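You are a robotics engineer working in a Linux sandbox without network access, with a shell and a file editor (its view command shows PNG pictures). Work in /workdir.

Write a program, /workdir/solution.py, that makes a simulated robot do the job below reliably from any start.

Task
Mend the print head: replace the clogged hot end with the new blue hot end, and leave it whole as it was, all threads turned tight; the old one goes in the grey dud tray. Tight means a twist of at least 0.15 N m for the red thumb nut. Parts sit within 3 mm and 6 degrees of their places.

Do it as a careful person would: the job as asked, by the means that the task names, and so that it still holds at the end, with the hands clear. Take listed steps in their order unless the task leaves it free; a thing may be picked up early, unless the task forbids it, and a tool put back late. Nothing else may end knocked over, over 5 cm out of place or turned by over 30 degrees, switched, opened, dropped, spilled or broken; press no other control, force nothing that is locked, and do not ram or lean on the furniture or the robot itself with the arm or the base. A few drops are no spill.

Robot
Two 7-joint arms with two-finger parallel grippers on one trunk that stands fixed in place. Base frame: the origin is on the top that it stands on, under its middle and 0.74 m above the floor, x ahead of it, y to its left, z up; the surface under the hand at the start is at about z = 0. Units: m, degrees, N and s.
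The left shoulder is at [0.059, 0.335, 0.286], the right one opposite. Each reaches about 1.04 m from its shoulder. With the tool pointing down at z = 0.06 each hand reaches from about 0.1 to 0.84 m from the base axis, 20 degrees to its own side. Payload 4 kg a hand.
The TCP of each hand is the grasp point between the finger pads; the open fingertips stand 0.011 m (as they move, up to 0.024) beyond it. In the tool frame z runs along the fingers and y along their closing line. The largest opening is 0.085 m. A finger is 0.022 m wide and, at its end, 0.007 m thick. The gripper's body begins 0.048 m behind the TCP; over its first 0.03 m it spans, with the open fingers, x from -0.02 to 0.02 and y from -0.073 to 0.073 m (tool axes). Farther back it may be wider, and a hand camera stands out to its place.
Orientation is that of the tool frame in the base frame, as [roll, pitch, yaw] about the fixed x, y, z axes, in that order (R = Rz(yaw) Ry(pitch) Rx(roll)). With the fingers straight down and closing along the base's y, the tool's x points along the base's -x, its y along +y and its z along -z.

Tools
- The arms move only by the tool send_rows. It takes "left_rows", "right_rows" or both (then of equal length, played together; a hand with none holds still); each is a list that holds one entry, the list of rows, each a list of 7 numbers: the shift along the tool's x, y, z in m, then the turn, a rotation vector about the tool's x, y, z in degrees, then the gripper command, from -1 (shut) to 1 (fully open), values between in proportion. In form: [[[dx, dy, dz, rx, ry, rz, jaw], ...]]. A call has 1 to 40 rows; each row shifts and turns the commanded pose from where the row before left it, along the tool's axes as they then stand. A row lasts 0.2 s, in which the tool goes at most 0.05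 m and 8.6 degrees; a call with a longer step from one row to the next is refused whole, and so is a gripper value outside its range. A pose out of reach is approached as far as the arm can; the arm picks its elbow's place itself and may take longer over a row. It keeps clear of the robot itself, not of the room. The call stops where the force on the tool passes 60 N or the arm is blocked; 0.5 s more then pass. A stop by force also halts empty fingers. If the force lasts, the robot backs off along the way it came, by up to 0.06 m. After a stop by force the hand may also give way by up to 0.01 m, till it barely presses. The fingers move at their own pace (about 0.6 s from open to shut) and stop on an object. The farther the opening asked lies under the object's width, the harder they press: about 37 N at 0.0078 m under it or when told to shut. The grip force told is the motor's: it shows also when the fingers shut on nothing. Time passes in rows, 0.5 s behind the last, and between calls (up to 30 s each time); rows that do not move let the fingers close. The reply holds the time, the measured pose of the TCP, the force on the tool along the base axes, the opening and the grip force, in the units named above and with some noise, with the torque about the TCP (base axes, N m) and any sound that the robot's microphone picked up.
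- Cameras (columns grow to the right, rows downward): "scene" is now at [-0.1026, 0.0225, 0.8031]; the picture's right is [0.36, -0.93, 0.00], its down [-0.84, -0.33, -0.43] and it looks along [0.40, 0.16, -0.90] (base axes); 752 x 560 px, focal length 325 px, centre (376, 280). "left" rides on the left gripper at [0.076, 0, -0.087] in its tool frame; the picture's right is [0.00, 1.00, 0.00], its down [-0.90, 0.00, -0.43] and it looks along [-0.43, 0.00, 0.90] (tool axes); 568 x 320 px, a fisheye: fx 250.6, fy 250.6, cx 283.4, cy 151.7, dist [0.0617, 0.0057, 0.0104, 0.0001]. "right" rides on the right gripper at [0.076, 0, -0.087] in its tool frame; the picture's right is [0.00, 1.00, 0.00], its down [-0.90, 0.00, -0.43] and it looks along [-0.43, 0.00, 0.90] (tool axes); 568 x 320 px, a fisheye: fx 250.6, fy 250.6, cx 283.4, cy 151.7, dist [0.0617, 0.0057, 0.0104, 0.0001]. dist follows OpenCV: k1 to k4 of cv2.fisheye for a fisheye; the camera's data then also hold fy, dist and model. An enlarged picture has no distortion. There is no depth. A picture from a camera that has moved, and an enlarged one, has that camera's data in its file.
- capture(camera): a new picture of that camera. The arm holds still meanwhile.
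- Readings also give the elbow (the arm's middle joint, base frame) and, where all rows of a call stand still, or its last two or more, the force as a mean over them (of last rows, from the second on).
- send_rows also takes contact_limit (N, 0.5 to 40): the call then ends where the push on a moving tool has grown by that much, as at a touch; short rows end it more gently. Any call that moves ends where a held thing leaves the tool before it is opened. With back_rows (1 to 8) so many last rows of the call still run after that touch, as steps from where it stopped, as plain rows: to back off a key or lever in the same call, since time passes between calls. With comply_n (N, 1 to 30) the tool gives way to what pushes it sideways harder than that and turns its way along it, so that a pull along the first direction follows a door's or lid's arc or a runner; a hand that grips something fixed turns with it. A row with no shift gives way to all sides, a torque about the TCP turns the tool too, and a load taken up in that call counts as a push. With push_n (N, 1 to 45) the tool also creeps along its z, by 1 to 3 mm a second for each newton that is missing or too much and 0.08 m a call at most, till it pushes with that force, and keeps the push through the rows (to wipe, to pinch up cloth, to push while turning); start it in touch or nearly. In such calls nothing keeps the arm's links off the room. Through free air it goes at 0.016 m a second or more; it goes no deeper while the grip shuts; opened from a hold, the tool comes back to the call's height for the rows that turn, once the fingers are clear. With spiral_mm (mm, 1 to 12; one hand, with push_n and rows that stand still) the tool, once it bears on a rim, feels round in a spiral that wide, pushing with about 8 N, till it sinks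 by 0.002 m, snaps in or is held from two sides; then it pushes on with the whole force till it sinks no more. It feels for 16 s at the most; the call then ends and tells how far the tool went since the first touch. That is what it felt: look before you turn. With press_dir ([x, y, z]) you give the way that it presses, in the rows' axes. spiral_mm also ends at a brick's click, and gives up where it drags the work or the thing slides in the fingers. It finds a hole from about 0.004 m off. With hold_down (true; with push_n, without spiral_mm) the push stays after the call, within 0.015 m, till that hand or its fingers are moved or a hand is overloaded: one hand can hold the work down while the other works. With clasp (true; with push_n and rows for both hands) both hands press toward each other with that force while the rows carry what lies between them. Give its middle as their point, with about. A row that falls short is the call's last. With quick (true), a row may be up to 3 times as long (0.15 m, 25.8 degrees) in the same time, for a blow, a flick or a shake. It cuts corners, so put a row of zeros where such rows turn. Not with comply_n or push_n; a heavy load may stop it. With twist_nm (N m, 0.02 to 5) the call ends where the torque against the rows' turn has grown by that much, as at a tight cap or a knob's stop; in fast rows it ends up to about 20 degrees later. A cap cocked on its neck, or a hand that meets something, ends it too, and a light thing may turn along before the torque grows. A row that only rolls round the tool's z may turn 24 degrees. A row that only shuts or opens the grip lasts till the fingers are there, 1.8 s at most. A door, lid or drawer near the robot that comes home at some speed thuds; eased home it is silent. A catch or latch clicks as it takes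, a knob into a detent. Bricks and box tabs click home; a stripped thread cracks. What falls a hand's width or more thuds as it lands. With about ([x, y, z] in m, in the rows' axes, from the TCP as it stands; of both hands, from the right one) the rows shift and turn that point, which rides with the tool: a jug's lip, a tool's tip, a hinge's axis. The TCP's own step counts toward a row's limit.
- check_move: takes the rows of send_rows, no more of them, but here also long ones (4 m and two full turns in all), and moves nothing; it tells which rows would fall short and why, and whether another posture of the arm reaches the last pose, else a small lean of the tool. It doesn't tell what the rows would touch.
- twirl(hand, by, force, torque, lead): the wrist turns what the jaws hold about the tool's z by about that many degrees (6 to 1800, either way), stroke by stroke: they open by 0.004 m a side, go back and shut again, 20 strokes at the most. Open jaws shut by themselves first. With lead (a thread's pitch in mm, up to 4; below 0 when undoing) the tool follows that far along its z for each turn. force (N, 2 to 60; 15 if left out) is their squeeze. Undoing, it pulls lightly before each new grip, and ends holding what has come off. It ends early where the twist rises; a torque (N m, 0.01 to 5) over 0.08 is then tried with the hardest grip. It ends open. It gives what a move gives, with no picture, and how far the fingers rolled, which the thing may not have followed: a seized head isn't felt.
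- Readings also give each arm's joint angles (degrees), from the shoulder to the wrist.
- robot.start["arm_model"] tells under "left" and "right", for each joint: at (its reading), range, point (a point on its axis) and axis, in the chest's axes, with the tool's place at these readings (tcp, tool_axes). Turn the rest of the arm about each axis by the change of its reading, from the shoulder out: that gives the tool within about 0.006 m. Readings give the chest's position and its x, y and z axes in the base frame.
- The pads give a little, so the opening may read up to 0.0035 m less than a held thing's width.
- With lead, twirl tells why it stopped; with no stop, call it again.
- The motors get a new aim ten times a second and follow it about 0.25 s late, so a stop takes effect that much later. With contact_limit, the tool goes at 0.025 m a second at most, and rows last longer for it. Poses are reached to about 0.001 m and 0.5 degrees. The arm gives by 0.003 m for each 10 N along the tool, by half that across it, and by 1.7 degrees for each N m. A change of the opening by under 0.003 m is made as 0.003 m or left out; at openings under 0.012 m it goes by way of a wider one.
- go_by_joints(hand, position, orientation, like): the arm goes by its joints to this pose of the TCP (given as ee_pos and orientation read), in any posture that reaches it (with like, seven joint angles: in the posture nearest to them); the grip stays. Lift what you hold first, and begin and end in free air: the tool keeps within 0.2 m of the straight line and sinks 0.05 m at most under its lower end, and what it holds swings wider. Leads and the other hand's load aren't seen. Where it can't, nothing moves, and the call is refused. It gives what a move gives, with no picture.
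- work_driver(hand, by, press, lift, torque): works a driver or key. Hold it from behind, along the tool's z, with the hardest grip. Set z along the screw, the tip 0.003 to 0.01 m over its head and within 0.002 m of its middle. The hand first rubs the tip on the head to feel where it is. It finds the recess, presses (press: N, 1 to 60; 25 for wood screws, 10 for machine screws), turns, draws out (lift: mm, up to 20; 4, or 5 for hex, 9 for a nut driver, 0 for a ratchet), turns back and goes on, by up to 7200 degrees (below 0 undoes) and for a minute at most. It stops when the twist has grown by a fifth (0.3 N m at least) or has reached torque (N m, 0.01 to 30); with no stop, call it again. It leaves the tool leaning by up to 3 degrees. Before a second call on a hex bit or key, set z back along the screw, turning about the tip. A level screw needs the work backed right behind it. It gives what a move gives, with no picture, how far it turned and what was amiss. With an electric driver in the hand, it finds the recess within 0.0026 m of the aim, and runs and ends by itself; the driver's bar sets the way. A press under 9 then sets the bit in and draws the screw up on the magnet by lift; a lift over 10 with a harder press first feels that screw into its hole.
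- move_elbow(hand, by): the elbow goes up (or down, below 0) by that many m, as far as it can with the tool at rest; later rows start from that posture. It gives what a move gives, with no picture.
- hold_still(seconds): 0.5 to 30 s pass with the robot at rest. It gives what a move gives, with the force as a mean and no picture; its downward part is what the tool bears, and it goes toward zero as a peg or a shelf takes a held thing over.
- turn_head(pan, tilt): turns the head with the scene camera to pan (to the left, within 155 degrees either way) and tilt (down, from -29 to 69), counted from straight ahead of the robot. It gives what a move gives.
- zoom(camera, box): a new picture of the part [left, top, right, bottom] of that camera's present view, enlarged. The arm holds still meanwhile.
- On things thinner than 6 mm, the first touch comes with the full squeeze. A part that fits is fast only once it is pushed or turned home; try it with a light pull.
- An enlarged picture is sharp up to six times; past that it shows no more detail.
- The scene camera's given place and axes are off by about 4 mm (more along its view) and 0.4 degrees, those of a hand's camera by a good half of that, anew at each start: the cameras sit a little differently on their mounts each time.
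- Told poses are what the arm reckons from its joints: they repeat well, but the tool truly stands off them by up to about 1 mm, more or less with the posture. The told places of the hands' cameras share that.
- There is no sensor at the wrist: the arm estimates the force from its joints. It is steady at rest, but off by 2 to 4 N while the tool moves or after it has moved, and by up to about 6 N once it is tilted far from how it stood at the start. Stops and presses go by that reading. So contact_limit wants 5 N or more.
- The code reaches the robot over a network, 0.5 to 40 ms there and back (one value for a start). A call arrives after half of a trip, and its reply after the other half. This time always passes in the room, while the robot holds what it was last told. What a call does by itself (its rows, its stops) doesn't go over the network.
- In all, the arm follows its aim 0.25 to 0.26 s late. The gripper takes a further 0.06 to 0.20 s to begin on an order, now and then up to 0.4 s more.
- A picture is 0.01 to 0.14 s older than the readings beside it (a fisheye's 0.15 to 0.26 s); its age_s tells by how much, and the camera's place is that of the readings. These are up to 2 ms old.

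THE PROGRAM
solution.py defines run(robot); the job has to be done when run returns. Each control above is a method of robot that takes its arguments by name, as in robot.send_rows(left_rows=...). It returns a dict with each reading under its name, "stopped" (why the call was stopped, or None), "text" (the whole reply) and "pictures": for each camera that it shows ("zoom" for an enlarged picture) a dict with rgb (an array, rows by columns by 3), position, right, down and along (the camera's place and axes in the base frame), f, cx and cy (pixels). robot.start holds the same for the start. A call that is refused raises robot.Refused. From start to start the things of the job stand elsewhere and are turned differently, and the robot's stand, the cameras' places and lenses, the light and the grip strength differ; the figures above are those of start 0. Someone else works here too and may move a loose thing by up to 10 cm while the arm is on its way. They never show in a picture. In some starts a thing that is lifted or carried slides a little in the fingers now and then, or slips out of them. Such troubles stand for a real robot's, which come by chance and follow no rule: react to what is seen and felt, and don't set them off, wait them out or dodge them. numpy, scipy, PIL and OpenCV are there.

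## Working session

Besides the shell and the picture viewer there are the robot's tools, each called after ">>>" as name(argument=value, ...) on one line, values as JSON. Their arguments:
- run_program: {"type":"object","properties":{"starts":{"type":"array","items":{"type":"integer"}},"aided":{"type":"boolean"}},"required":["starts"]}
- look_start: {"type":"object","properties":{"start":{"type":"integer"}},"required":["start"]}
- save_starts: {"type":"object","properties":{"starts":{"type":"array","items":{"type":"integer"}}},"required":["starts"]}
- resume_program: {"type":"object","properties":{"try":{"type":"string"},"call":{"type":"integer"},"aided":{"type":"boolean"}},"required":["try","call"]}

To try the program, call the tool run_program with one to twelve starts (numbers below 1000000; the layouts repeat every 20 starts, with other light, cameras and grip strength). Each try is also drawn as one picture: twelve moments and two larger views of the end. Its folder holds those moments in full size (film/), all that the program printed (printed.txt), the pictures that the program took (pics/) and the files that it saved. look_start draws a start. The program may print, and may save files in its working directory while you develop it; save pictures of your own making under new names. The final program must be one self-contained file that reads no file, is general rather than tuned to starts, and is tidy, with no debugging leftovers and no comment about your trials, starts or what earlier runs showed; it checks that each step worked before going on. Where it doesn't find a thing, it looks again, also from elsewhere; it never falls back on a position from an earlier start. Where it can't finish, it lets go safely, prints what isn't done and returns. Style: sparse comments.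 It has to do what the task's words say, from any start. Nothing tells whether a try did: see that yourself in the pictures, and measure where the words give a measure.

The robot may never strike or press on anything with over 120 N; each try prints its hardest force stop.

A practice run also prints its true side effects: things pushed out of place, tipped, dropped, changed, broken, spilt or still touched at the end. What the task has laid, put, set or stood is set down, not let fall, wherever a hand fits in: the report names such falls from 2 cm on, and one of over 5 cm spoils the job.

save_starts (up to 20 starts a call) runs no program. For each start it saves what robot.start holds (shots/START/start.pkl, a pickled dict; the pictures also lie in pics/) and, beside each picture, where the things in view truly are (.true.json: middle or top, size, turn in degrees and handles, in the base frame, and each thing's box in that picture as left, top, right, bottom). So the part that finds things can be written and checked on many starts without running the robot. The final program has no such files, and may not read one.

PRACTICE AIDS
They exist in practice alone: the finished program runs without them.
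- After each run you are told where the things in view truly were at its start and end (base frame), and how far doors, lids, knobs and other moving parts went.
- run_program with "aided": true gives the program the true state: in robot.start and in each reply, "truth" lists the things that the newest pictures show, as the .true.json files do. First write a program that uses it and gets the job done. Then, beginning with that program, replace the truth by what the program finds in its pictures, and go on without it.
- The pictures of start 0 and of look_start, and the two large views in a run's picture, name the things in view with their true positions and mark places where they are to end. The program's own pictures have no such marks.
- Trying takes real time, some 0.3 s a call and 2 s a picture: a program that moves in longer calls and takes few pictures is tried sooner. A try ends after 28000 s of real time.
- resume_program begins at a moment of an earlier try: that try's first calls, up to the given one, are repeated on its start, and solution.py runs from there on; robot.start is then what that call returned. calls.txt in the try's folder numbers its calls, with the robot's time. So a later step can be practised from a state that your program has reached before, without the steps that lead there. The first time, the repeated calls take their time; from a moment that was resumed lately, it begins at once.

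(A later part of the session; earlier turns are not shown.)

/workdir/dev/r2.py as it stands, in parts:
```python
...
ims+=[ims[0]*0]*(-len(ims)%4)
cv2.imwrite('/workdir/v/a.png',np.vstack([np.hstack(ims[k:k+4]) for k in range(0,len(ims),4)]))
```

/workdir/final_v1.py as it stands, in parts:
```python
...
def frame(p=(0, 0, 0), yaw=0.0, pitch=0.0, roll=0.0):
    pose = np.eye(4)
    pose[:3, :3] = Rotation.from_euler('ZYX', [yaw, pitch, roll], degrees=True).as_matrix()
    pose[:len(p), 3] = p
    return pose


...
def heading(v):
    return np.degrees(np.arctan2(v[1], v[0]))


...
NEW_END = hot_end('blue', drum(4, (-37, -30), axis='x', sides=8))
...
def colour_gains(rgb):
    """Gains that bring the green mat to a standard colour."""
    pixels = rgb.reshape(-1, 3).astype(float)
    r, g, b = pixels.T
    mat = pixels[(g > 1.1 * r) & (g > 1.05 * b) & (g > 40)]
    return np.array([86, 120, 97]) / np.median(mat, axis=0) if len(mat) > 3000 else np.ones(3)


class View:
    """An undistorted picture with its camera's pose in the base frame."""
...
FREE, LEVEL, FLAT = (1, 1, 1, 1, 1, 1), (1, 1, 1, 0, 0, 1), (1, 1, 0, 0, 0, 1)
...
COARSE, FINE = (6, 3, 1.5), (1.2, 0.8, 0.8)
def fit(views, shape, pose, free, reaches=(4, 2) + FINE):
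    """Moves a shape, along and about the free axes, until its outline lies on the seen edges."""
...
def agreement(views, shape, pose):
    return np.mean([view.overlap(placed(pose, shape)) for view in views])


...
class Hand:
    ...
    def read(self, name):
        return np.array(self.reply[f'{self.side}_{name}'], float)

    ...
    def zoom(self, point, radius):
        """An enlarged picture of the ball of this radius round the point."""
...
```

>>> run_program(starts=[1020,1042,1063,1084,1105,1127,1148,1169,1190,1211,1233,1254])

```text
start 1020: the program ran to its end; ended at 1039 s after 568 calls; force stops 0; side effects: none; picture: runs/028_start1020/film.png
truly, at the start (base frame, m): new blue hot end middle [0.458, -0.082, 0.021], turned 158.0 degrees; orange fan shroud middle [0.319, 0.03, 0.054], turned -90.0 degrees; red thumb nut middle [0.33, 0.07, 0.065], turned -90.0 degrees; red thumb nut middle [0.33, -0.01, 0.065], turned -90.0 degrees; clogged hot end middle [0.326, 0.03, 0.041], turned -90.0 degrees; dud tray top [0.385, 0.205, 0.014], turned -90.0 degrees; print head leaflet middle [0.611, 0.032, 0.133], turned -89.0 degrees; grey dud tray middle [0.385, 0.205, 0.023], turned -90.0 degrees; print head carriage middle [0.346, 0.03, 0.044], turned -90.0 degrees; print head board middle [0.35, 0.03, 0.015], turned -90.0 degrees
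truly, at the end (base frame, m): new blue hot end middle [0.327, 0.031, 0.041], turned -91.0 degrees; orange fan shroud middle [0.319, 0.031, 0.054], turned -91.0 degrees; red thumb nut middle [0.33, 0.07, 0.065], turned -100.0 degrees; red thumb nut middle [0.33, -0.01, 0.065], turned 88.0 degrees; clogged hot end middle [0.386, 0.206, 0.025], turned -180.0 degrees; dud tray top [0.385, 0.205, 0.014], turned -90.0 degrees; print head carriage middle [0.346, 0.03, 0.044], turned -90.0 degrees; print head board middle [0.35, 0.03, 0.015], turned -90.0 degrees; print head leaflet middle [0.611, 0.032, 0.133], turned -89.0 degrees; grey dud tray middle [0.385, 0.205, 0.023], turned -90.0 degrees
The left nut took 0.28 N m, with its top at 74.0 mm.
The right nut took 0.28 N m, with its top at 74.0 mm.
The print head is mended.

start 1042: the program ran to its end; ended at 1023 s after 525 calls; force stops 0; side effects: none; picture: runs/028_start1042/film.png
truly, at the start (base frame, m): new blue hot end middle [0.372, -0.328, 0.021], turned 120.0 degrees; orange fan shroud middle [0.319, -0.12, 0.054], turned -90.0 degrees; red thumb nut middle [0.33, -0.08, 0.065], turned -90.0 degrees; red thumb nut middle [0.33, -0.16, 0.065], turned -90.0 degrees; clogged hot end middle [0.326, -0.12, 0.041], turned -90.0 degrees; dud tray top [0.385, 0.055, 0.014], turned -90.0 degrees; print head leaflet middle [0.613, -0.161, 0.133], turned -87.0 degrees; grey dud tray middle [0.385, 0.055, 0.023], turned -90.0 degrees; print head carriage middle [0.346, -0.12, 0.044], turned -90.0 degrees; print head board middle [0.35, -0.12, 0.015], turned -90.0 degrees
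truly, at the end (base frame, m): new blue hot end middle [0.327, -0.118, 0.041], turned -90.0 degrees; orange fan shroud middle [0.319, -0.12, 0.054], turned -90.0 degrees; red thumb nut middle [0.33, -0.08, 0.065], turned 112.0 degrees; red thumb nut middle [0.33, -0.16, 0.065], turned 147.0 degrees; clogged hot end middle [0.386, 0.055, 0.025], turned -180.0 degrees; dud tray top [0.385, 0.055, 0.014], turned -90.0 degrees; print head carriage middle [0.346, -0.12, 0.044], turned -90.0 degrees; print head board middle [0.35, -0.12, 0.015], turned -90.0 degrees; print head leaflet middle [0.613, -0.161, 0.133], turned -87.0 degrees; grey dud tray middle [0.385, 0.055, 0.023], turned -90.0 degrees
The left nut took 0.28 N m, with its top at 74.1 mm.
The right nut took 0.28 N m, with its top at 74.0 mm.
The print head is mended.

start 1063: the program ran to its end; ended at 1113 s after 574 calls; force stops 0; side effects: none; picture: runs/028_start1063/film.png
truly, at the start (base frame, m): new blue hot end middle [0.365, -0.226, 0.021], turned 47.0 degrees; orange fan shroud middle [0.319, -0.02, 0.054], turned -90.0 degrees; red thumb nut middle [0.33, 0.02, 0.065], turned -90.0 degrees; red thumb nut middle [0.33, -0.06, 0.065], turned -90.0 degrees; clogged hot end middle [0.326, -0.02, 0.041], turned -90.0 degrees; dud tray top [0.35, 0.111, 0.014], turned -30.0 degrees; print head leaflet middle [0.609, -0.068, 0.133], turned -91.0 degrees; grey dud tray middle [0.35, 0.111, 0.023], turned -30.0 degrees; print head carriage middle [0.346, -0.02, 0.044], turned -90.0 degrees; print head board middle [0.35, -0.02, 0.015], turned -90.0 degrees
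truly, at the end (base frame, m): new blue hot end middle [0.327, -0.02, 0.041], turned -91.0 degrees; orange fan shroud middle [0.32, -0.019, 0.054], turned -90.0 degrees; red thumb nut middle [0.33, 0.02, 0.065], turned 149.0 degrees; red thumb nut middle [0.33, -0.06, 0.065], turned 142.0 degrees; clogged hot end middle [0.351, 0.112, 0.025], turned -120.0 degrees; dud tray top [0.35, 0.111, 0.014], turned -30.0 degrees; print head carriage middle [0.346, -0.02, 0.044], turned -90.0 degrees; print head board middle [0.35, -0.02, 0.015], turned -90.0 degrees; grey dud tray middle [0.35, 0.111, 0.023], turned -30.0 degrees; print head leaflet middle [0.609, -0.068, 0.133], turned -91.0 degrees
Trying again: it slipped out of the fingers
The left nut took 0.28 N m, with its top at 73.9 mm.
The right nut took 0.28 N m, with its top at 74.1 mm.
The print head is mended.

start 1084: the program ran to its end; ended at 1000 s after 523 calls; force stops 0; side effects: none; picture: runs/028_start1084/film.png
truly, at the start (base frame, m): new blue hot end middle [0.356, -0.149, 0.021], turned 151.0 degrees; orange fan shroud middle [0.319, -0.02, 0.054], turned -90.0 degrees; red thumb nut middle [0.33, 0.02, 0.065], turned -90.0 degrees; red thumb nut middle [0.33, -0.06, 0.065], turned -90.0 degrees; clogged hot end middle [0.326, -0.02, 0.041], turned -90.0 degrees; dud tray top [0.385, 0.155, 0.014], turned -90.0 degrees; grey dud tray middle [0.385, 0.155, 0.023], turned -90.0 degrees; print head leaflet middle [0.606, -0.04, 0.133], turned -91.0 degrees; print head carriage middle [0.346, -0.02, 0.044], turned -90.0 degrees; print head board middle [0.35, -0.02, 0.015], turned -90.0 degrees
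truly, at the end (base frame, m): new blue hot end middle [0.327, -0.019, 0.041], turned -90.0 degrees; orange fan shroud middle [0.319, -0.019, 0.054], turned -90.0 degrees; red thumb nut middle [0.33, 0.02, 0.065], turned -82.0 degrees; red thumb nut middle [0.331, -0.06, 0.065], turned 144.0 degrees; clogged hot end middle [0.388, 0.155, 0.025], turned -180.0 degrees; dud tray top [0.385, 0.155, 0.014], turned -90.0 degrees; print head carriage middle [0.346, -0.02, 0.044], turned -89.0 degrees; print head board middle [0.35, -0.02, 0.015], turned -90.0 degrees; print head leaflet middle [0.606, -0.04, 0.133], turned -91.0 degrees; grey dud tray middle [0.385, 0.155, 0.023], turned -90.0 degrees
The left nut took 0.28 N m, with its top at 74.2 mm.
The right nut took 0.28 N m, with its top at 74.0 mm.
The print head is mended.

start 1105: the program ran to its end; ended at 1014 s after 516 calls; force stops 0; side effects: none; picture: runs/028_start1105/film.png
truly, at the start (base frame, m): new blue hot end middle [0.295, -0.218, 0.021], turned -179.0 degrees; orange fan shroud middle [0.269, -0.07, 0.054], turned -90.0 degrees; red thumb nut middle [0.28, -0.03, 0.065], turned -90.0 degrees; red thumb nut middle [0.28, -0.11, 0.065], turned -90.0 degrees; clogged hot end middle [0.276, -0.07, 0.041], turned -90.0 degrees; dud tray top [0.335, 0.105, 0.014], turned -90.0 degrees; print head leaflet middle [0.568, -0.051, 0.133], turned -92.0 degrees; grey dud tray middle [0.335, 0.105, 0.023], turned -90.0 degrees; print head carriage middle [0.296, -0.07, 0.044], turned -90.0 degrees; print head board middle [0.3, -0.07, 0.015], turned -90.0 degrees; folded cleaning cloth middle [0.89, 0.26, 0.13], turned 180.0 degrees
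truly, at the end (base frame, m): new blue hot end middle [0.277, -0.069, 0.041], turned -90.0 degrees; orange fan shroud middle [0.27, -0.069, 0.054], turned -90.0 degrees; red thumb nut middle [0.28, -0.03, 0.065], turned 63.0 degrees; red thumb nut middle [0.28, -0.11, 0.065], turned 165.0 degrees; clogged hot end middle [0.336, 0.106, 0.025], turned 180.0 degrees; dud tray top [0.335, 0.105, 0.014], turned -90.0 degrees; print head carriage middle [0.296, -0.07, 0.044], turned -90.0 degrees; print head board middle [0.3, -0.07, 0.015], turned -90.0 degrees; grey dud tray middle [0.335, 0.105, 0.023], turned -90.0 degrees; print head leaflet middle [0.568, -0.051, 0.133], turned -92.0 degrees
The left nut took 0.28 N m, with its top at 74.2 mm.
The right nut took 0.28 N m, with its top at 74.0 mm.
The print head is mended.

start 1127: the program ran to its end; ended at 1061 s after 563 calls; force stops 0; side effects: none; picture: runs/028_start1127/film.png
truly, at the start (base frame, m): new blue hot end middle [0.504, -0.19, 0.011], turned -72.0 degrees; orange fan shroud middle [0.319, -0.02, 0.054], turned -90.0 degrees; red thumb nut middle [0.33, 0.02, 0.065], turned -90.0 degrees; red thumb nut middle [0.33, -0.06, 0.065], turned -90.0 degrees; clogged hot end middle [0.326, -0.02, 0.041], turned -90.0 degrees; dud tray top [0.385, 0.155, 0.014], turned -90.0 degrees; grey dud tray middle [0.385, 0.155, 0.023], turned -90.0 degrees; print head leaflet middle [0.617, 0.004, 0.133], turned -90.0 degrees; print head carriage middle [0.346, -0.02, 0.044], turned -90.0 degrees; print head board middle [0.35, -0.02, 0.015], turned -90.0 degrees
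truly, at the end (base frame, m): new blue hot end middle [0.327, -0.019, 0.041], turned -85.0 degrees; orange fan shroud middle [0.32, -0.019, 0.054], turned -90.0 degrees; red thumb nut middle [0.33, 0.02, 0.065], turned 125.0 degrees; red thumb nut middle [0.33, -0.06, 0.065], turned 139.0 degrees; clogged hot end middle [0.388, 0.158, 0.025], turned 180.0 degrees; dud tray top [0.385, 0.155, 0.014], turned -90.0 degrees; print head carriage middle [0.346, -0.02, 0.044], turned -89.0 degrees; print head board middle [0.35, -0.02, 0.015], turned -90.0 degrees; grey dud tray middle [0.385, 0.155, 0.023], turned -90.0 degrees; print head leaflet middle [0.617, 0.004, 0.133], turned -90.0 degrees
The left nut took 0.28 N m, with its top at 73.8 mm.
The right nut took 0.28 N m, with its top at 73.8 mm.
The print head is mended.

start 1148: the program ran to its end; ended at 1050 s after 524 calls; force stops 0; side effects: none; picture: runs/028_start1148/film.png
truly, at the start (base frame, m): new blue hot end middle [0.46, -0.193, 0.021], turned -22.0 degrees; orange fan shroud middle [0.319, -0.12, 0.054], turned -90.0 degrees; red thumb nut middle [0.33, -0.08, 0.065], turned -90.0 degrees; red thumb nut middle [0.33, -0.16, 0.065], turned -90.0 degrees; clogged hot end middle [0.326, -0.12, 0.041], turned -90.0 degrees; dud tray top [0.385, 0.055, 0.014], turned -90.0 degrees; print head carriage middle [0.346, -0.12, 0.044], turned -90.0 degrees; grey dud tray middle [0.385, 0.055, 0.023], turned -90.0 degrees; print head leaflet middle [0.618, -0.137, 0.133], turned -92.0 degrees; print head board middle [0.35, -0.12, 0.015], turned -90.0 degrees
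truly, at the end (base frame, m): new blue hot end middle [0.327, -0.12, 0.041], turned -91.0 degrees; orange fan shroud middle [0.32, -0.12, 0.054], turned -90.0 degrees; red thumb nut middle [0.33, -0.08, 0.065], turned 117.0 degrees; red thumb nut middle [0.33, -0.16, 0.065], turned 156.0 degrees; clogged hot end middle [0.385, 0.054, 0.025], turned 180.0 degrees; dud tray top [0.385, 0.055, 0.014], turned -90.0 degrees; print head carriage middle [0.346, -0.12, 0.044], turned -90.0 degrees; print head board middle [0.35, -0.12, 0.015], turned -90.0 degrees; grey dud tray middle [0.385, 0.055, 0.023], turned -90.0 degrees; print head leaflet middle [0.618, -0.137, 0.133], turned -92.0 degrees
Trying again: it slipped out of the fingers
The left nut took 0.28 N m, with its top at 74.0 mm.
The right nut took 0.28 N m, with its top at 74.0 mm.
The print head is mended.

start 1169: the program ran to its end; ended at 1062 s after 529 calls; force stops 0; side effects: none; picture: runs/028_start1169/film.png
truly, at the start (base frame, m): new blue hot end middle [0.387, -0.317, 0.021], turned 95.0 degrees; orange fan shroud middle [0.319, -0.12, 0.054], turned -90.0 degrees; red thumb nut middle [0.33, -0.08, 0.065], turned -90.0 degrees; red thumb nut middle [0.33, -0.16, 0.065], turned -90.0 degrees; clogged hot end middle [0.326, -0.12, 0.041], turned -90.0 degrees; dud tray top [0.385, 0.055, 0.014], turned -90.0 degrees; grey dud tray middle [0.385, 0.055, 0.023], turned -90.0 degrees; print head leaflet middle [0.621, -0.157, 0.133], turned -89.0 degrees; print head carriage middle [0.346, -0.12, 0.044], turned -90.0 degrees; orange club t-shirt middle [0.315, -0.734, 0.033], its own corners (two of the hem, then the upper outer ends) [[0.249, -0.737, 0.002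], [0.305, -0.739, 0.001], [0.343, -0.833, 0.001], [0.257, -0.656, 0.006]], the middle of its top edge [0.397, -0.74, 0.002], 20% lying open; print head board middle [0.35, -0.12, 0.015], turned -90.0 degrees
truly, at the end (base frame, m): new blue hot end middle [0.326, -0.121, 0.041], turned -90.0 degrees; orange fan shroud middle [0.319, -0.12, 0.054], turned -91.0 degrees; red thumb nut middle [0.33, -0.08, 0.065], turned 82.0 degrees; red thumb nut middle [0.33, -0.16, 0.065], turned 146.0 degrees; clogged hot end middle [0.385, 0.055, 0.025], turned 180.0 degrees; dud tray top [0.385, 0.055, 0.014], turned -90.0 degrees; print head carriage middle [0.346, -0.12, 0.044], turned -90.0 degrees; print head board middle [0.35, -0.12, 0.015], turned -90.0 degrees; grey dud tray middle [0.385, 0.055, 0.023], turned -90.0 degrees; print head leaflet middle [0.621, -0.157, 0.133], turned -89.0 degrees
The left nut took 0.28 N m, with its top at 73.8 mm.
The right nut took 0.28 N m, with its top at 74.0 mm.
The print head is mended.

start 1190: the program ran to its end; ended at 1057 s after 544 calls; force stops 0; side effects: none; picture: runs/028_start1190/film.png
truly, at the start (base frame, m): new blue hot end middle [0.406, -0.14, 0.021], turned 99.0 degrees; orange fan shroud middle [0.319, -0.02, 0.054], turned -90.0 degrees; red thumb nut middle [0.33, 0.02, 0.065], turned -90.0 degrees; red thumb nut middle [0.33, -0.06, 0.065], turned -90.0 degrees; clogged hot end middle [0.326, -0.02, 0.041], turned -90.0 degrees; dud tray top [0.385, 0.155, 0.014], turned -90.0 degrees; grey dud tray middle [0.385, 0.155, 0.023], turned -90.0 degrees; print head carriage middle [0.346, -0.02, 0.044], turned -90.0 degrees; print head leaflet middle [0.613, -0.024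, 0.133], turned -93.0 degrees; print head board middle [0.35, -0.02, 0.015], turned -90.0 degrees
truly, at the end (base frame, m): new blue hot end middle [0.327, -0.02, 0.041], turned -90.0 degrees; orange fan shroud middle [0.32, -0.02, 0.054], turned -89.0 degrees; red thumb nut middle [0.33, 0.02, 0.065], turned 99.0 degrees; red thumb nut middle [0.331, -0.06, 0.065], turned 148.0 degrees; clogged hot end middle [0.387, 0.154, 0.025], turned -180.0 degrees; dud tray top [0.385, 0.155, 0.014], turned -90.0 degrees; print head carriage middle [0.346, -0.02, 0.044], turned -89.0 degrees; print head board middle [0.35, -0.02, 0.015], turned -90.0 degrees; print head leaflet middle [0.613, -0.024, 0.133], turned -93.0 degrees; grey dud tray middle [0.385, 0.155, 0.023], turned -90.0 degrees
Trying again: the fingers missed the fan shroud
The left nut took 0.28 N m, with its top at 74.1 mm.
The right nut took 0.28 N m, with its top at 73.9 mm.
The print head is mended.

start 1211: the program ran to its end; ended at 1022 s after 530 calls; force stops 0; side effects: none; picture: runs/028_start1211/film.png
truly, at the start (base frame, m): new blue hot end middle [0.391, -0.229, 0.021], turned 124.0 degrees; orange fan shroud middle [0.269, -0.02, 0.054], turned -90.0 degrees; red thumb nut middle [0.28, 0.02, 0.065], turned -90.0 degrees; red thumb nut middle [0.28, -0.06, 0.065], turned -90.0 degrees; clogged hot end middle [0.276, -0.02, 0.041], turned -90.0 degrees; dud tray top [0.335, 0.155, 0.014], turned -90.0 degrees; print head leaflet middle [0.563, 0.007, 0.133], turned -88.0 degrees; grey dud tray middle [0.335, 0.155, 0.023], turned -90.0 degrees; print head carriage middle [0.296, -0.02, 0.044], turned -90.0 degrees; print head board middle [0.3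, -0.02, 0.015], turned -90.0 degrees
truly, at the end (base frame, m): new blue hot end middle [0.277, -0.018, 0.041], turned -93.0 degrees; orange fan shroud middle [0.269, -0.019, 0.054], turned -91.0 degrees; red thumb nut middle [0.28, 0.02, 0.065], turned 83.0 degrees; red thumb nut middle [0.28, -0.06, 0.065], turned 116.0 degrees; clogged hot end middle [0.336, 0.155, 0.025], turned -180.0 degrees; dud tray top [0.335, 0.155, 0.014], turned -90.0 degrees; print head carriage middle [0.296, -0.02, 0.044], turned -90.0 degrees; print head board middle [0.3, -0.02, 0.015], turned -90.0 degrees; grey dud tray middle [0.335, 0.155, 0.023], turned -90.0 degrees; print head leaflet middle [0.563, 0.007, 0.133], turned -88.0 degrees
The left nut took 0.28 N m, with its top at 73.7 mm.
The right nut took 0.28 N m, with its top at 73.7 mm.
The print head is mended.

start 1233: the program ran to its end; ended at 1008 s after 529 calls; force stops 0; side effects: none; picture: runs/028_start1233/film.png
truly, at the start (base frame, m): new blue hot end middle [0.458, -0.158, 0.021], turned -97.0 degrees; orange fan shroud middle [0.319, 0.03, 0.054], turned -90.0 degrees; red thumb nut middle [0.33, 0.07, 0.065], turned -90.0 degrees; red thumb nut middle [0.33, -0.01, 0.065], turned -90.0 degrees; clogged hot end middle [0.326, 0.03, 0.041], turned -90.0 degrees; dud tray top [0.385, 0.205, 0.014], turned -90.0 degrees; grey dud tray middle [0.385, 0.205, 0.023], turned -90.0 degrees; print head leaflet middle [0.609, -0.051, 0.133], turned -90.0 degrees; print head carriage middle [0.346, 0.03, 0.044], turned -90.0 degrees; print head board middle [0.35, 0.03, 0.015], turned -90.0 degrees
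truly, at the end (base frame, m): new blue hot end middle [0.327, 0.031, 0.041], turned -92.0 degrees; orange fan shroud middle [0.32, 0.03, 0.054], turned -90.0 degrees; red thumb nut middle [0.331, 0.07, 0.065], turned 124.0 degrees; red thumb nut middle [0.33, -0.01, 0.065], turned 102.0 degrees; clogged hot end middle [0.388, 0.205, 0.025], turned 180.0 degrees; dud tray top [0.385, 0.205, 0.014], turned -90.0 degrees; print head carriage middle [0.346, 0.03, 0.044], turned -91.0 degrees; print head board middle [0.35, 0.03, 0.015], turned -90.0 degrees; print head leaflet middle [0.609, -0.051, 0.133], turned -90.0 degrees; grey dud tray middle [0.385, 0.205, 0.023], turned -90.0 degrees
Trying again: the fingers missed the left nut
The left nut took 0.28 N m, with its top at 73.9 mm.
The right nut took 0.28 N m, with its top at 74.0 mm.
The print head is mended.

start 1254: the program ran to its end; ended at 998 s after 526 calls; force stops 0; side effects: none; picture: runs/028_start1254/film.png
truly, at the start (base frame, m): new blue hot end middle [0.308, -0.183, 0.021], turned 66.0 degrees; orange fan shroud middle [0.269, -0.02, 0.054], turned -90.0 degrees; red thumb nut middle [0.28, 0.02, 0.065], turned -90.0 degrees; red thumb nut middle [0.28, -0.06, 0.065], turned -90.0 degrees; clogged hot end middle [0.276, -0.02, 0.041], turned -90.0 degrees; dud tray top [0.335, 0.155, 0.014], turned -90.0 degrees; grey dud tray middle [0.335, 0.155, 0.023], turned -90.0 degrees; print head leaflet middle [0.567, -0.052, 0.133], turned -91.0 degrees; print head carriage middle [0.296, -0.02, 0.044], turned -90.0 degrees; print head board middle [0.3, -0.02, 0.015], turned -90.0 degrees
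truly, at the end (base frame, m): new blue hot end middle [0.277, -0.02, 0.041], turned -90.0 degrees; orange fan shroud middle [0.27, -0.019, 0.054], turned -90.0 degrees; red thumb nut middle [0.28, 0.02, 0.065], turned 126.0 degrees; red thumb nut middle [0.28, -0.06, 0.065], turned 158.0 degrees; clogged hot end middle [0.337, 0.155, 0.025], turned 180.0 degrees; dud tray top [0.335, 0.155, 0.014], turned -90.0 degrees; print head carriage middle [0.296, -0.02, 0.044], turned -90.0 degrees; print head board middle [0.3, -0.02, 0.015], turned -90.0 degrees; grey dud tray middle [0.335, 0.155, 0.023], turned -90.0 degrees; print head leaflet middle [0.567, -0.052, 0.133], turned -91.0 degrees
The left nut took 0.28 N m, with its top at 74.0 mm.
The right nut took 0.28 N m, with its top at 73.8 mm.
The print head is mended.
```

```bash
cd /workdir; cmp solution.py final_v1.py && echo same; ls runs/028_start1127/pics | wc -l; ls runs/028_start1127/pics | head -5; cut -c1-150 runs/028_start1127/calls.txt | sed -n 1,12p; cat dev/show.py; cat dev/hook.py
```

```text
same
134
000_left.json
000_left.png
000_right.json
000_right.png
000_scene.json
1 1.0 s send_rows
2 1.7 s send_rows
3 7.4 s go_by_joints
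4 11.8 s send_rows
5 12.7 s send_rows
6 13.6 s send_rows
7 14.3 s go_by_joints
8 17.2 s send_rows
9 17.9 s send_rows
10 18.9 s hold_still
11 18.9 s zoom
12 19.8 s move_elbow
"""show.py size run:n[:crop] ..."""
exec(open('/workdir/dev/vis.py').read())
size=int(sys.argv[1]); ims=[]
for a in sys.argv[2:]:
    a=a.split(':'); D=views_of(a[0]); n=max(k for k in D if k<=int(a[1])); v=V(a[0],n)
    ims.append(draw(v,[Solid(v.d['point'][None],None)],crop=int(a[2]) if len(a)>2 else 70,size=size,col=None,gain=1.3))
mont(ims,'v/a.png',min(len(ims),max(1,1600//size)),size)


# ---------------------------------------------------------------- dev hook (practice only)
import time as _time, pickle as _pickle, traceback as _tb, os as _os, base64 as _b64
np.set_printoptions(precision=2, suppress=True, linewidth=220)
_S = dict(truth={}, clock=0, n=0, t0=_time.time(), job=None, views=[], depth=0)
_OPT = dict()
_STATE = None
def _log(*a):
    with open('log.txt', 'a') as f:
        print('%4d %5.0f' % (_S['n'], _S['clock']), ' ' * _S['depth'], *a, file=f)
def _p(T):
    if T is None: return 'None'
    e = Rotation.from_matrix(T[:3, :3]).as_euler('ZYX', degrees=True)
    return '%.1f %.1f %.1f ypr %.1f %.1f %.1f' % (*T[:3, 3], *e)
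def _s(v):
    if isinstance(v, Part): return v.name
    if isinstance(v, Grip): return 'grip%s o%d c%.1f' % (v.aim.round(1), v.opening, v.cost)
    if isinstance(v, np.ndarray): return _p(v) if v.shape == (4, 4) else str(v.round(1))
    if isinstance(v, (tuple, list)): return '(' + ', '.join(map(_s, v[:3])) + ')'
    if isinstance(v, (float, np.floating)): return '%.2f' % v
    if isinstance(v, (View, Solid, Kind)): return '.'
    return str(v)[:60]
class _Robot:
    def __init__(s, r): s._r = r; s.start = r.start; s.Refused = r.Refused
    def __getattr__(s, name):
        def f(**kw):
            _S['n'] += 1
            try: rep = getattr(s._r, name)(**kw)
            except s.Refused as e:
                _log('REFUSED', name, str(e)[:200]); raise
            _S['clock'] = rep.get('clock', _S['clock'])
            t = rep.get('truth')
            if t:
                t = t.get('things', t) if isinstance(t, dict) else t
                _S['truth'] = t
            skip = ('clock', 'left_', 'right_', 'chest', 'head pan')
            ex = ' | '.join(l for l in rep['text'].split('\n') if not l.startswith(skip) and 'allow' not in l)
            if 'stops so far' in ex:
                k = ex.split('stops so far:')[1].split()[0]
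                if k != _S.get('stops'): _S['stops'] = k; _log('STOP', name, rep['right_ee_pos'], rep['right_wrist_force'], rep['right_joint angles'], rep['right_elbow'], ex[:250])
                ex = ex.replace('stops so far: ' + k, '')
            if name == 'check_move' and 'fall short' in rep['text']: _S['refused'] = _S.get('refused', 0) + 1
            if name == 'go_by_joints': _log('>> joints', rep['right_ee_pos'], rep['right_orientation'], rep['right_joint angles'], ex[:100])
            if name == 'twirl' or (name == 'send_rows' and ('sound' in ex or 'short' in ex or (rep['stopped'] and 'contact_limit' not in kw) or 'left the' in ex)):
                _log('>>', name, rep['right_ee_pos'], rep['right_gripper_width'], rep['right_wrist_force'], ex[:200].replace('the twist at the wrist ', ''))
            return rep
        return f
_NAMES = {'left nut': 'red thumb nut', 'right nut': 'red thumb nut', 'fan shroud': 'orange fan shroud', 'clogged hot end': 'clogged hot end', 'new hot end': 'new blue hot end'}
def _truth(part, pose):
    c = [t for t in _S['truth'] if t['name'] == _NAMES[part.name] and 'centre' in t]
    if not c: return 'no truth'
    if pose is None: return 'T ' + str([(t['centre'], t['yaw'], t['tilt']) for t in c])
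    mid = apply(pose, (part.skin.min(0) + part.skin.max(0)) / 2)
    t = min(c, key=lambda t: norm(np.array(t['centre']) * 1000 - mid))
    return 'err %s Tyaw %s Ttilt %s' % ((mid - np.array(t['centre']) * 1000).round(1), wrap(t['yaw'] + 90), t['tilt'])
def _wrap(cls, name, after=None, quiet=False):
    g = getattr(cls, name)
    def f(self, *a, **k):
        t = _time.process_time()
        if not quiet: _log(name, ' '.join(map(_s, a)))
        _S['depth'] += 1
        try: r = g(self, *a, **k)
        except Trouble as e:
            _log('!!', name, e); raise
        finally: _S['depth'] -= 1
        if after: _log(' =' + name, after(self, r, *a), 'cpu %.0f' % (_time.process_time() - t) if _time.process_time() - t > 3 else '')
        return r
    setattr(cls, name, f)
_wrap(Bench, 'spot_head', lambda s, r: _p(r) + ' gains ' + str(s.gains), True)
_wrap(Bench, 'calibrate', lambda s, r, v: 'corr ' + _p(s.correction) + ' head ' + _p(s.head) + ' ' + _truth(s.nuts[0], s.nuts[0].pose), True)
_wrap(Bench, 'feel_top', lambda s, r, n: '%.2f' % r, True)
_wrap(Bench, 'find_posts', lambda s, r, *a: 'rel ' + _p(inv(s.mat) @ s.head), True)
_wrap(Bench, 'survey', lambda s, r, *a: 'tray ' + _p(s.tray) + ' clutter ' + str([c.points.mean(0)[:2].round().tolist() for c in s.clutter]), True)
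_wrap(Bench, 'locate', lambda s, r, p: p.name + ' ' + _p(p.pose) + ' ' + _truth(p, p.pose), True)
_wrap(Bench, 'inspect', lambda s, r, p, pt, e: _s(pt) + ' ' + str(_S.pop('scores', '')) + (' NONE ' + _truth(p, None) if r is None else ''), True)
_wrap(Job, 'look_at_held', lambda s, r: '%.2f inhand %s %s c%.2f' % (r, _p(DOWN @ s.in_hand), _truth(s.held, s.hand.pose @ s.in_hand), _S.get('contrast', -1)), True)
_wrap(Job, 'pick', lambda s, r, *a: 'w %.1f j%s' % (s.hand.width, s.hand.read('joint angles').round()))
_wrap(Job, 'insert', lambda s, r, p, seat, y: 'dz %.2f' % (s.hand.pose @ s.in_hand - seat)[2, 3])
_wrap(Job, 'lower', lambda s, r, aim: '%s at %s j%s' % (_s((s.hand.aim - aim)[:3]), _s(aim), s.hand.read('joint angles').round()), True)
for _n in ('unscrew', 'tighten', 'spin', 'set_aside', 'withdraw'): _wrap(Job, _n)
_rec = recognise
def recognise(views, kind, guesses):
    r = _rec(views, kind, guesses); _S.setdefault('scores', []).append('%d:%.2f' % (len(guesses), r[1])); _S['raw'] = r[0]
    _S['scores'].append('z%.1f p%.0f r%.0f' % (r[0][2, 3], *Rotation.from_matrix(r[0][:3, :3]).as_euler('ZYX', degrees=True)[1:]))
    return r
_con = View.contrast
def _contrast(s, solids):
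    r = _con(s, solids); _S['contrast'] = r
    if solids[0].tone in ('bright', 'plain'): _log('post', solids[0].points.mean(0).round(2), 'c%.2f' % r)
    return r
View.contrast = _contrast
_view = Bench.view
def _viewf(s, point, radius):
    v = _view(s, point, radius)
    _S['views'].append(dict(n=_S['n'], told=v.told, corr=s.correction, gains=s.gains, point=point, pose=s.hand.pose, w=s.hand.width, truth=_S['truth'], head=s.head, in_hand=s.in_hand))
    _pickle.dump(_S['views'], open('views.pkl', 'wb'))
    return v
Bench.view = _viewf
_persist = Job.persist
def _save(s):
    d = {k: getattr(s, k) for k in ('correction', 'gains', 'mat', 'head', 'tray', 'leaflet_foot')}
    d['clutter'] = [c.points for c in s.clutter]; d['poses'] = [p.pose for p in s.parts]; d['tight'] = [s.parts.index(n) for n in s.tight]; d['undone'] = [s.parts.index(n) for n in s.undone]
    d['mount'] = s.hand.mount; d['opening'] = s.hand.opening; d['lens'] = {k: v for k, v in s.hand.lens.items() if k != 'rgb'}; d['step'] = _S['step']
    _pickle.dump(d, open('state%d_call%d.pkl' % (_S['step'], _S['n']), 'wb'))
def _persistf(s, step):
    _S['step'] = _S.get('step', -1) + 1
    if _STATE and _S['step'] < _STATE['step']: return
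    if _S['step'] > _OPT.get('last', 99): raise Unfinished
    _log('#### step', _S['step'], 'real %.0f' % (_time.time() - _S['t0'])); _save(s)
    return _persist(s, step)
Job.persist = _persistf
_init = Job.__init__
def _initf(s, robot):
    if _STATE:
        robot.start = dict(robot.start, pictures={k: dict(_STATE['lens'], rgb=np.zeros((320, 568, 3), np.uint8)) for k in ('left', 'right')})
    _init(s, robot); _S['job'] = s
    if _STATE:
        for k in ('correction', 'gains', 'mat', 'head', 'tray', 'leaflet_foot'): setattr(s, k, _STATE[k])
        s.clutter = [Solid(c, None) for c in _STATE['clutter']]; s.tight = {s.parts[i] for i in _STATE['tight']}; s.undone = {s.parts[i] for i in _STATE.get('undone', [0, 1])}
        for p, q in zip(s.parts, _STATE['poses']): p.pose = q
        s.hand.mount = _STATE['mount']; s.hand.opening = _STATE['opening']
Job.__init__ = _initf
_run = run
def run(robot):
    if _STATE: _S['n'] = _STATE['call']
    try: _run(_Robot(robot))
    except Exception:
        _log(_tb.format_exc()); print(_tb.format_exc()[-700:])
    _log('end real %.0f' % (_time.time() - _S['t0']))
```

View /workdir/runs/028_start1127/film.png

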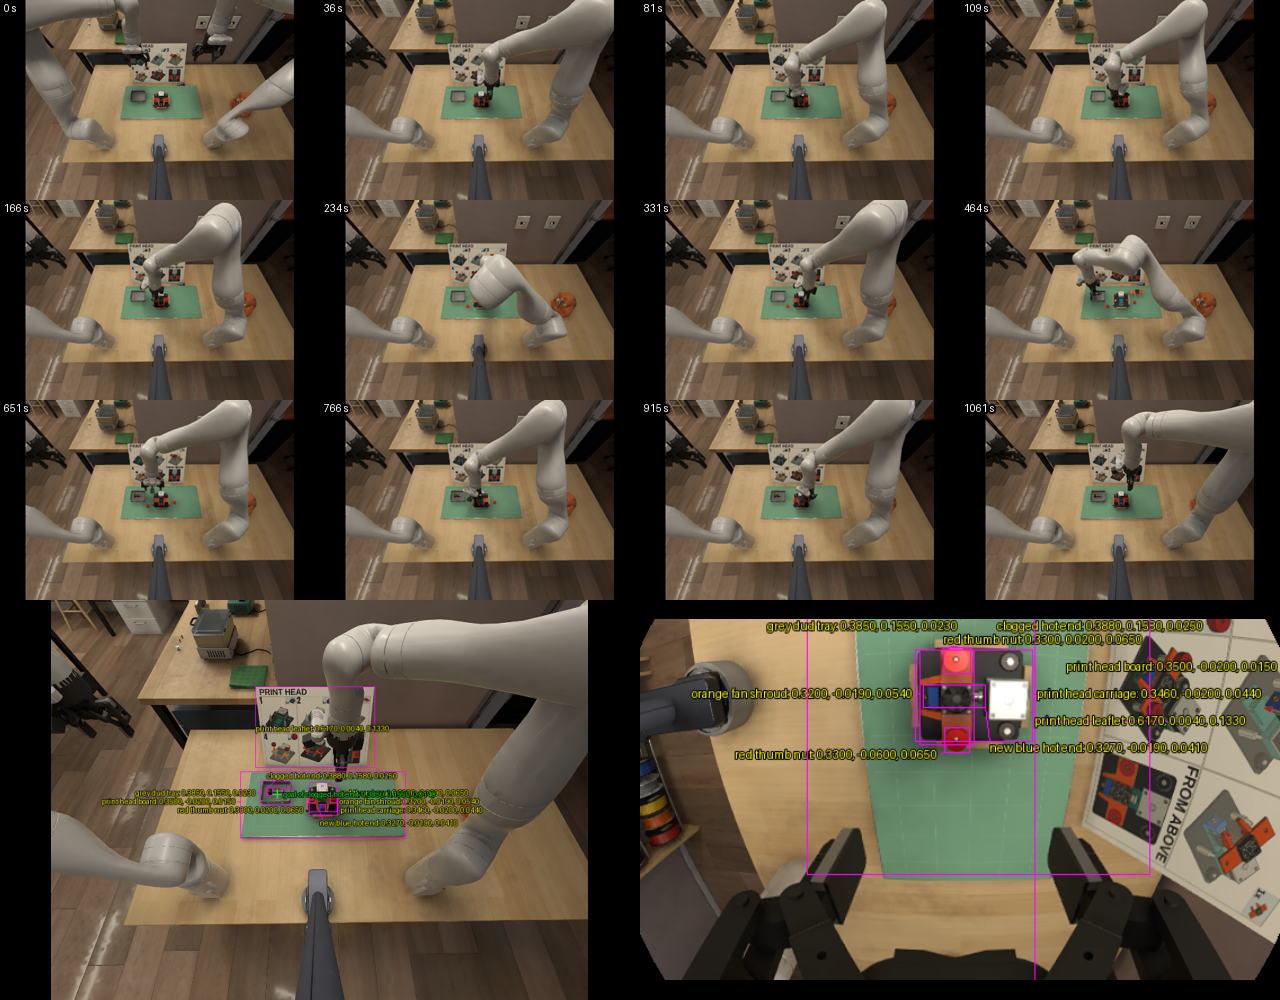

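```bash
cd /workdir; ls runs/028_start1127/pics | grep png | tr '\n' ' '; cat runs/028_start1127/pics/$(ls runs/028_start1127/pics | grep zoom.json | head -1); grep zoom runs/028_start1127/calls.txt | awk '{printf "%s:%s ",$1,$2}'
```

```text
000_left.png 000_right.png 000_scene.png 014_zoom.png 019_zoom.png 024_zoom.png 029_zoom.png 037_zoom.png 042_zoom.png 046_zoom.png 049_zoom.png 124_zoom.png 128_zoom.png 132_zoom.png 136_zoom.png 210_zoom.png 214_zoom.png 217_zoom.png 220_zoom.png 240_zoom.png 244_zoom.png 247_zoom.png 250_zoom.png 253_zoom.png 256_zoom.png 260_zoom.png 263_zoom.png 267_zoom.png 279_zoom.png 286_zoom.png 289_zoom.png 293_zoom.png 297_zoom.png 300_zoom.png 322_zoom.png 326_zoom.png 329_zoom.png 333_zoom.png 336_zoom.png 347_zoom.png 352_zoom.png 364_zoom.png 367_zoom.png 370_zoom.png 373_zoom.png 377_zoom.png 380_zoom.png 391_zoom.png 395_zoom.png 408_zoom.png 411_zoom.png 414_zoom.png 417_zoom.png 420_zoom.png 431_zoom.png 435_zoom.png 512_zoom.png 516_zoom.png 519_zoom.png 522_zoom.png 526_zoom.png 537_zoom.png 541_zoom.png 605_zoom.png 609_zoom.png 612_zoom.png 615_zoom.png {"position": [0.2358, -0.0205, 0.4568], "right": [-0.0046, 1.0, 0.0007], "down": [0.9015, 0.0038, 0.4328], "along": [0.4328, 0.0026, -0.9015], "f": 337.0, "cx": 284.7, "cy": 265.5, "age_s": 0.187}11:18.9 15:23.1 19:31.3 23:36.7 30:48.6 34:53.7 37:56.8 40:59.9 98:207.1 102:212.1 106:216.8 109:220.0 174:373.0 178:378.0 181:382.8 184:385.9 202:416.0 206:420.8 209:427.3 212:430.5 215:433.6 218:436.8 221:441.4 224:444.6 228:448.7 239:464.9 246:475.6 249:478.7 253:487.4 256:492.0 259:495.2 280:535.8 284:540.1 287:546.3 290:549.0 293:555.8 304:568.4 308:579.1 320:593.0 323:596.1 326:599.0 329:602.2 332:617.4 335:620.2 346:631.6 350:637.5 362:652.1 365:655.3 368:659.8 371:663.0 374:668.5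 385:679.3 389:683.2 462:851.4 466:855.9 469:858.0 472:861.2 475:866.7 486:877.3 490:881.1 551:1039.5 555:1044.3 558:1050.5 561:1053.6 
```

```bash
cd /workdir; cat > dev/m.py <<'EOF'
import sys,glob,cv2,numpy as np
size=int(sys.argv[1]); ims=[]
for a in sys.argv[2:]:
    run,ns=a.split(':')
    for n in ns.split(','):
        im=cv2.imread(glob.glob('/workdir/runs/%s/pics/%03d_*.png'%(run,int(n)))[0]); k=size/max(im.shape[:2])
        im=cv2.resize(im,None,fx=k,fy=k,interpolation=cv2.INTER_AREA); c=np.zeros((size,size,3),np.uint8); c[:im.shape[0],:im.shape[1]]=im[:size,:size]
        cv2.putText(c,run[-4:]+':'+n,(4,16),0,0.55,(0,255,255),1); ims.append(c)
w=min(len(ims),1600//size); ims+=[ims[0]*0]*(-len(ims)%w)
cv2.imwrite('/workdir/v/a.png',np.vstack([np.hstack(ims[i:i+w]) for i in range(0,len(ims),w)]))
EOF
python dev/m.py 400 028_start1127:326,329,347,352,364,367,391,395,408,411,417,420
```

```text
(no output)
```

View /workdir/v/a.png

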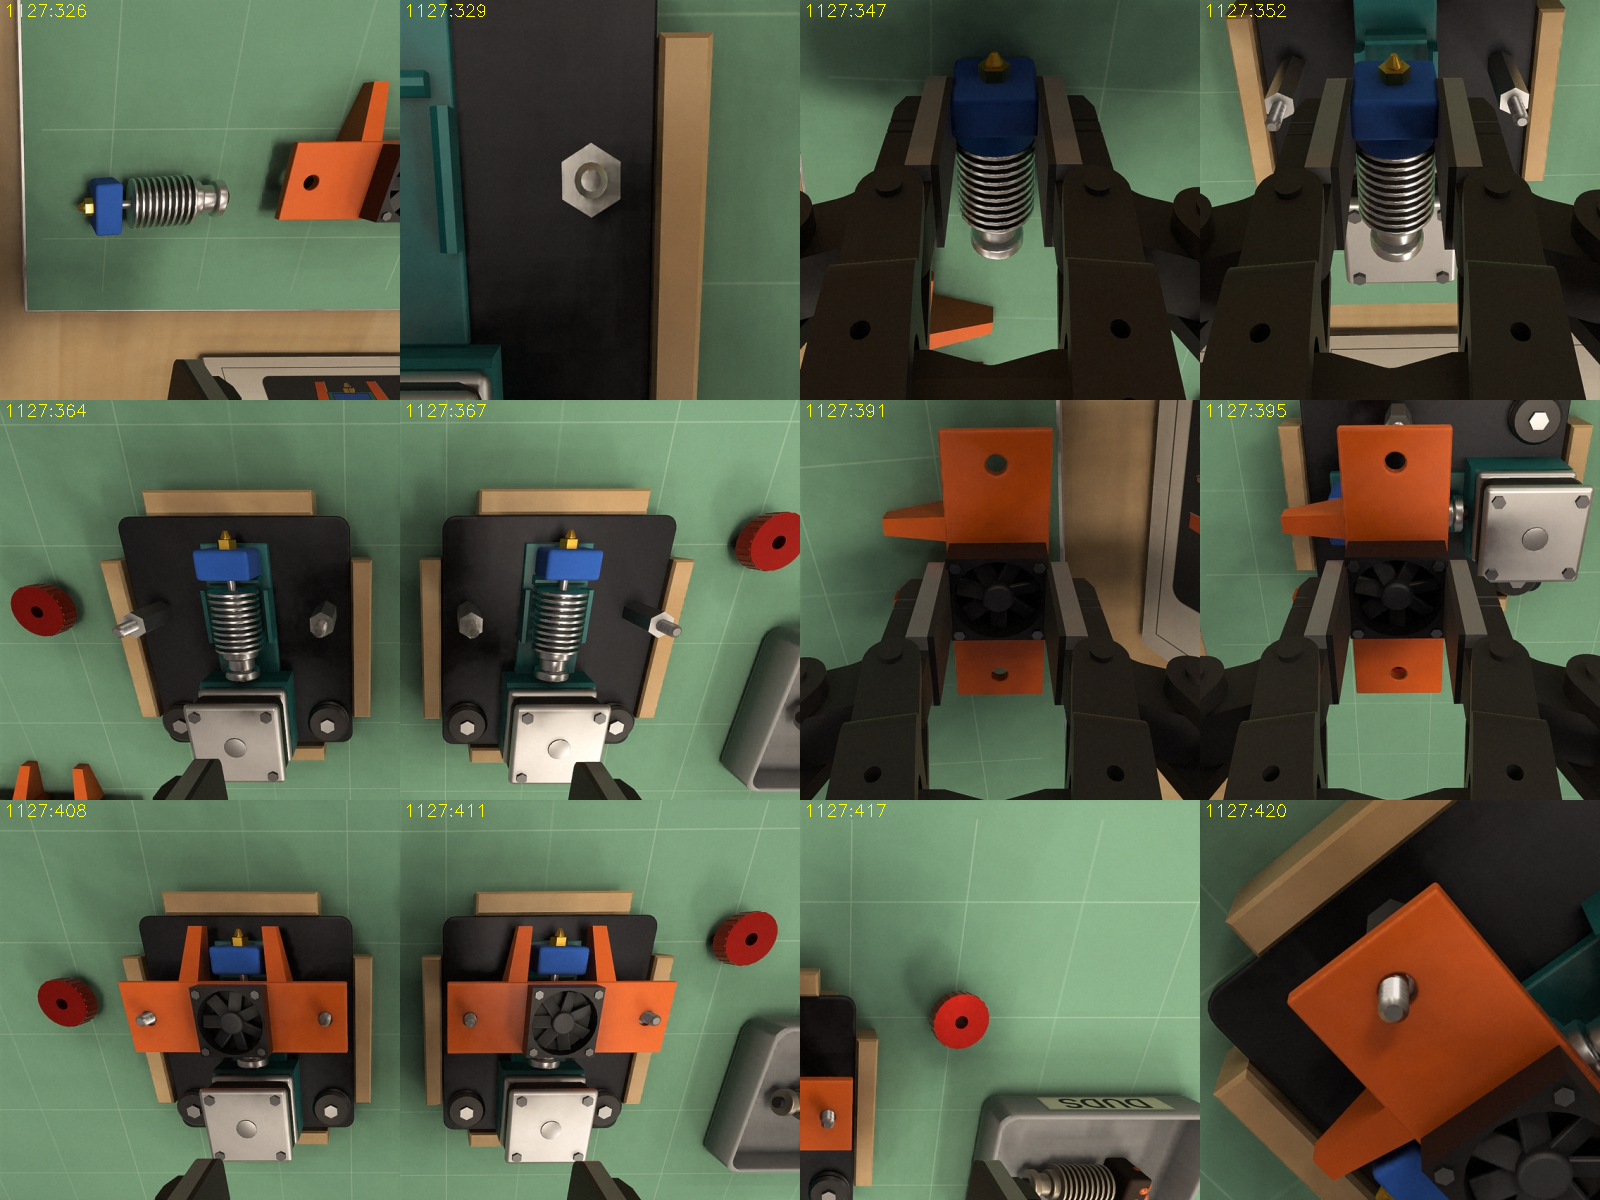

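```bash
cd /workdir; cat > dev/yaw.py <<'EOF'
import sys,glob,json,re
exec(open('/workdir/final_v1.py').read())
from PIL import Image
np.set_printoptions(precision=1,suppress=True)
def pic(run,n):
    f=glob.glob('/workdir/runs/%s/pics/%03d_zoom.png'%(run,n))[0]; d=json.load(open(f[:-3]+'json')); d['rgb']=np.array(Image.open(f).convert('RGB')); return d
run=sys.argv[1]; hx,hy=map(float,sys.argv[2].split(','))
first=int(sorted(glob.glob('/workdir/runs/%s/pics/*zoom.png'%run))[0].split('/')[-1][:3])
g=colour_gains(pic(run,first)['rgb'])
for a in sys.argv[3:]:
    vs=[View(pic(run,int(n)),np.eye(4),g,np.array([hx,hy,41.])) for n in a.split(',')]
    p=fit(vs,NEW_END.shape,frame((hx,hy,41)),LEVEL,(4,3,2)+FINE)
    q=fit(vs,NEW_END.shape,p,FREE,(2,)+FINE)
    print(a,p[:3,3],'yaw %.1f'%heading(p[:3,0]),'agree %.2f'%agreement(vs,NEW_END.shape,p),'| free',q[:3,3],Rotation.from_matrix(q[:3,:3]).as_euler('ZYX',degrees=True))
EOF
python dev/yaw.py 028_start1127 330,-20 364,367 370,373; python dev/m.py 800 028_start1127:364,367
```

```text
364,367 [331.3 -19.5  37.3] yaw 0.3 agree 0.86 | free [331.4 -19.5  37.8] [ 0.2 -1.  -0.9]
370,373 [330. -20.  41.] yaw 0.0 agree 0.00 | free [330. -20.  41.] [0. 0. 0.]
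```

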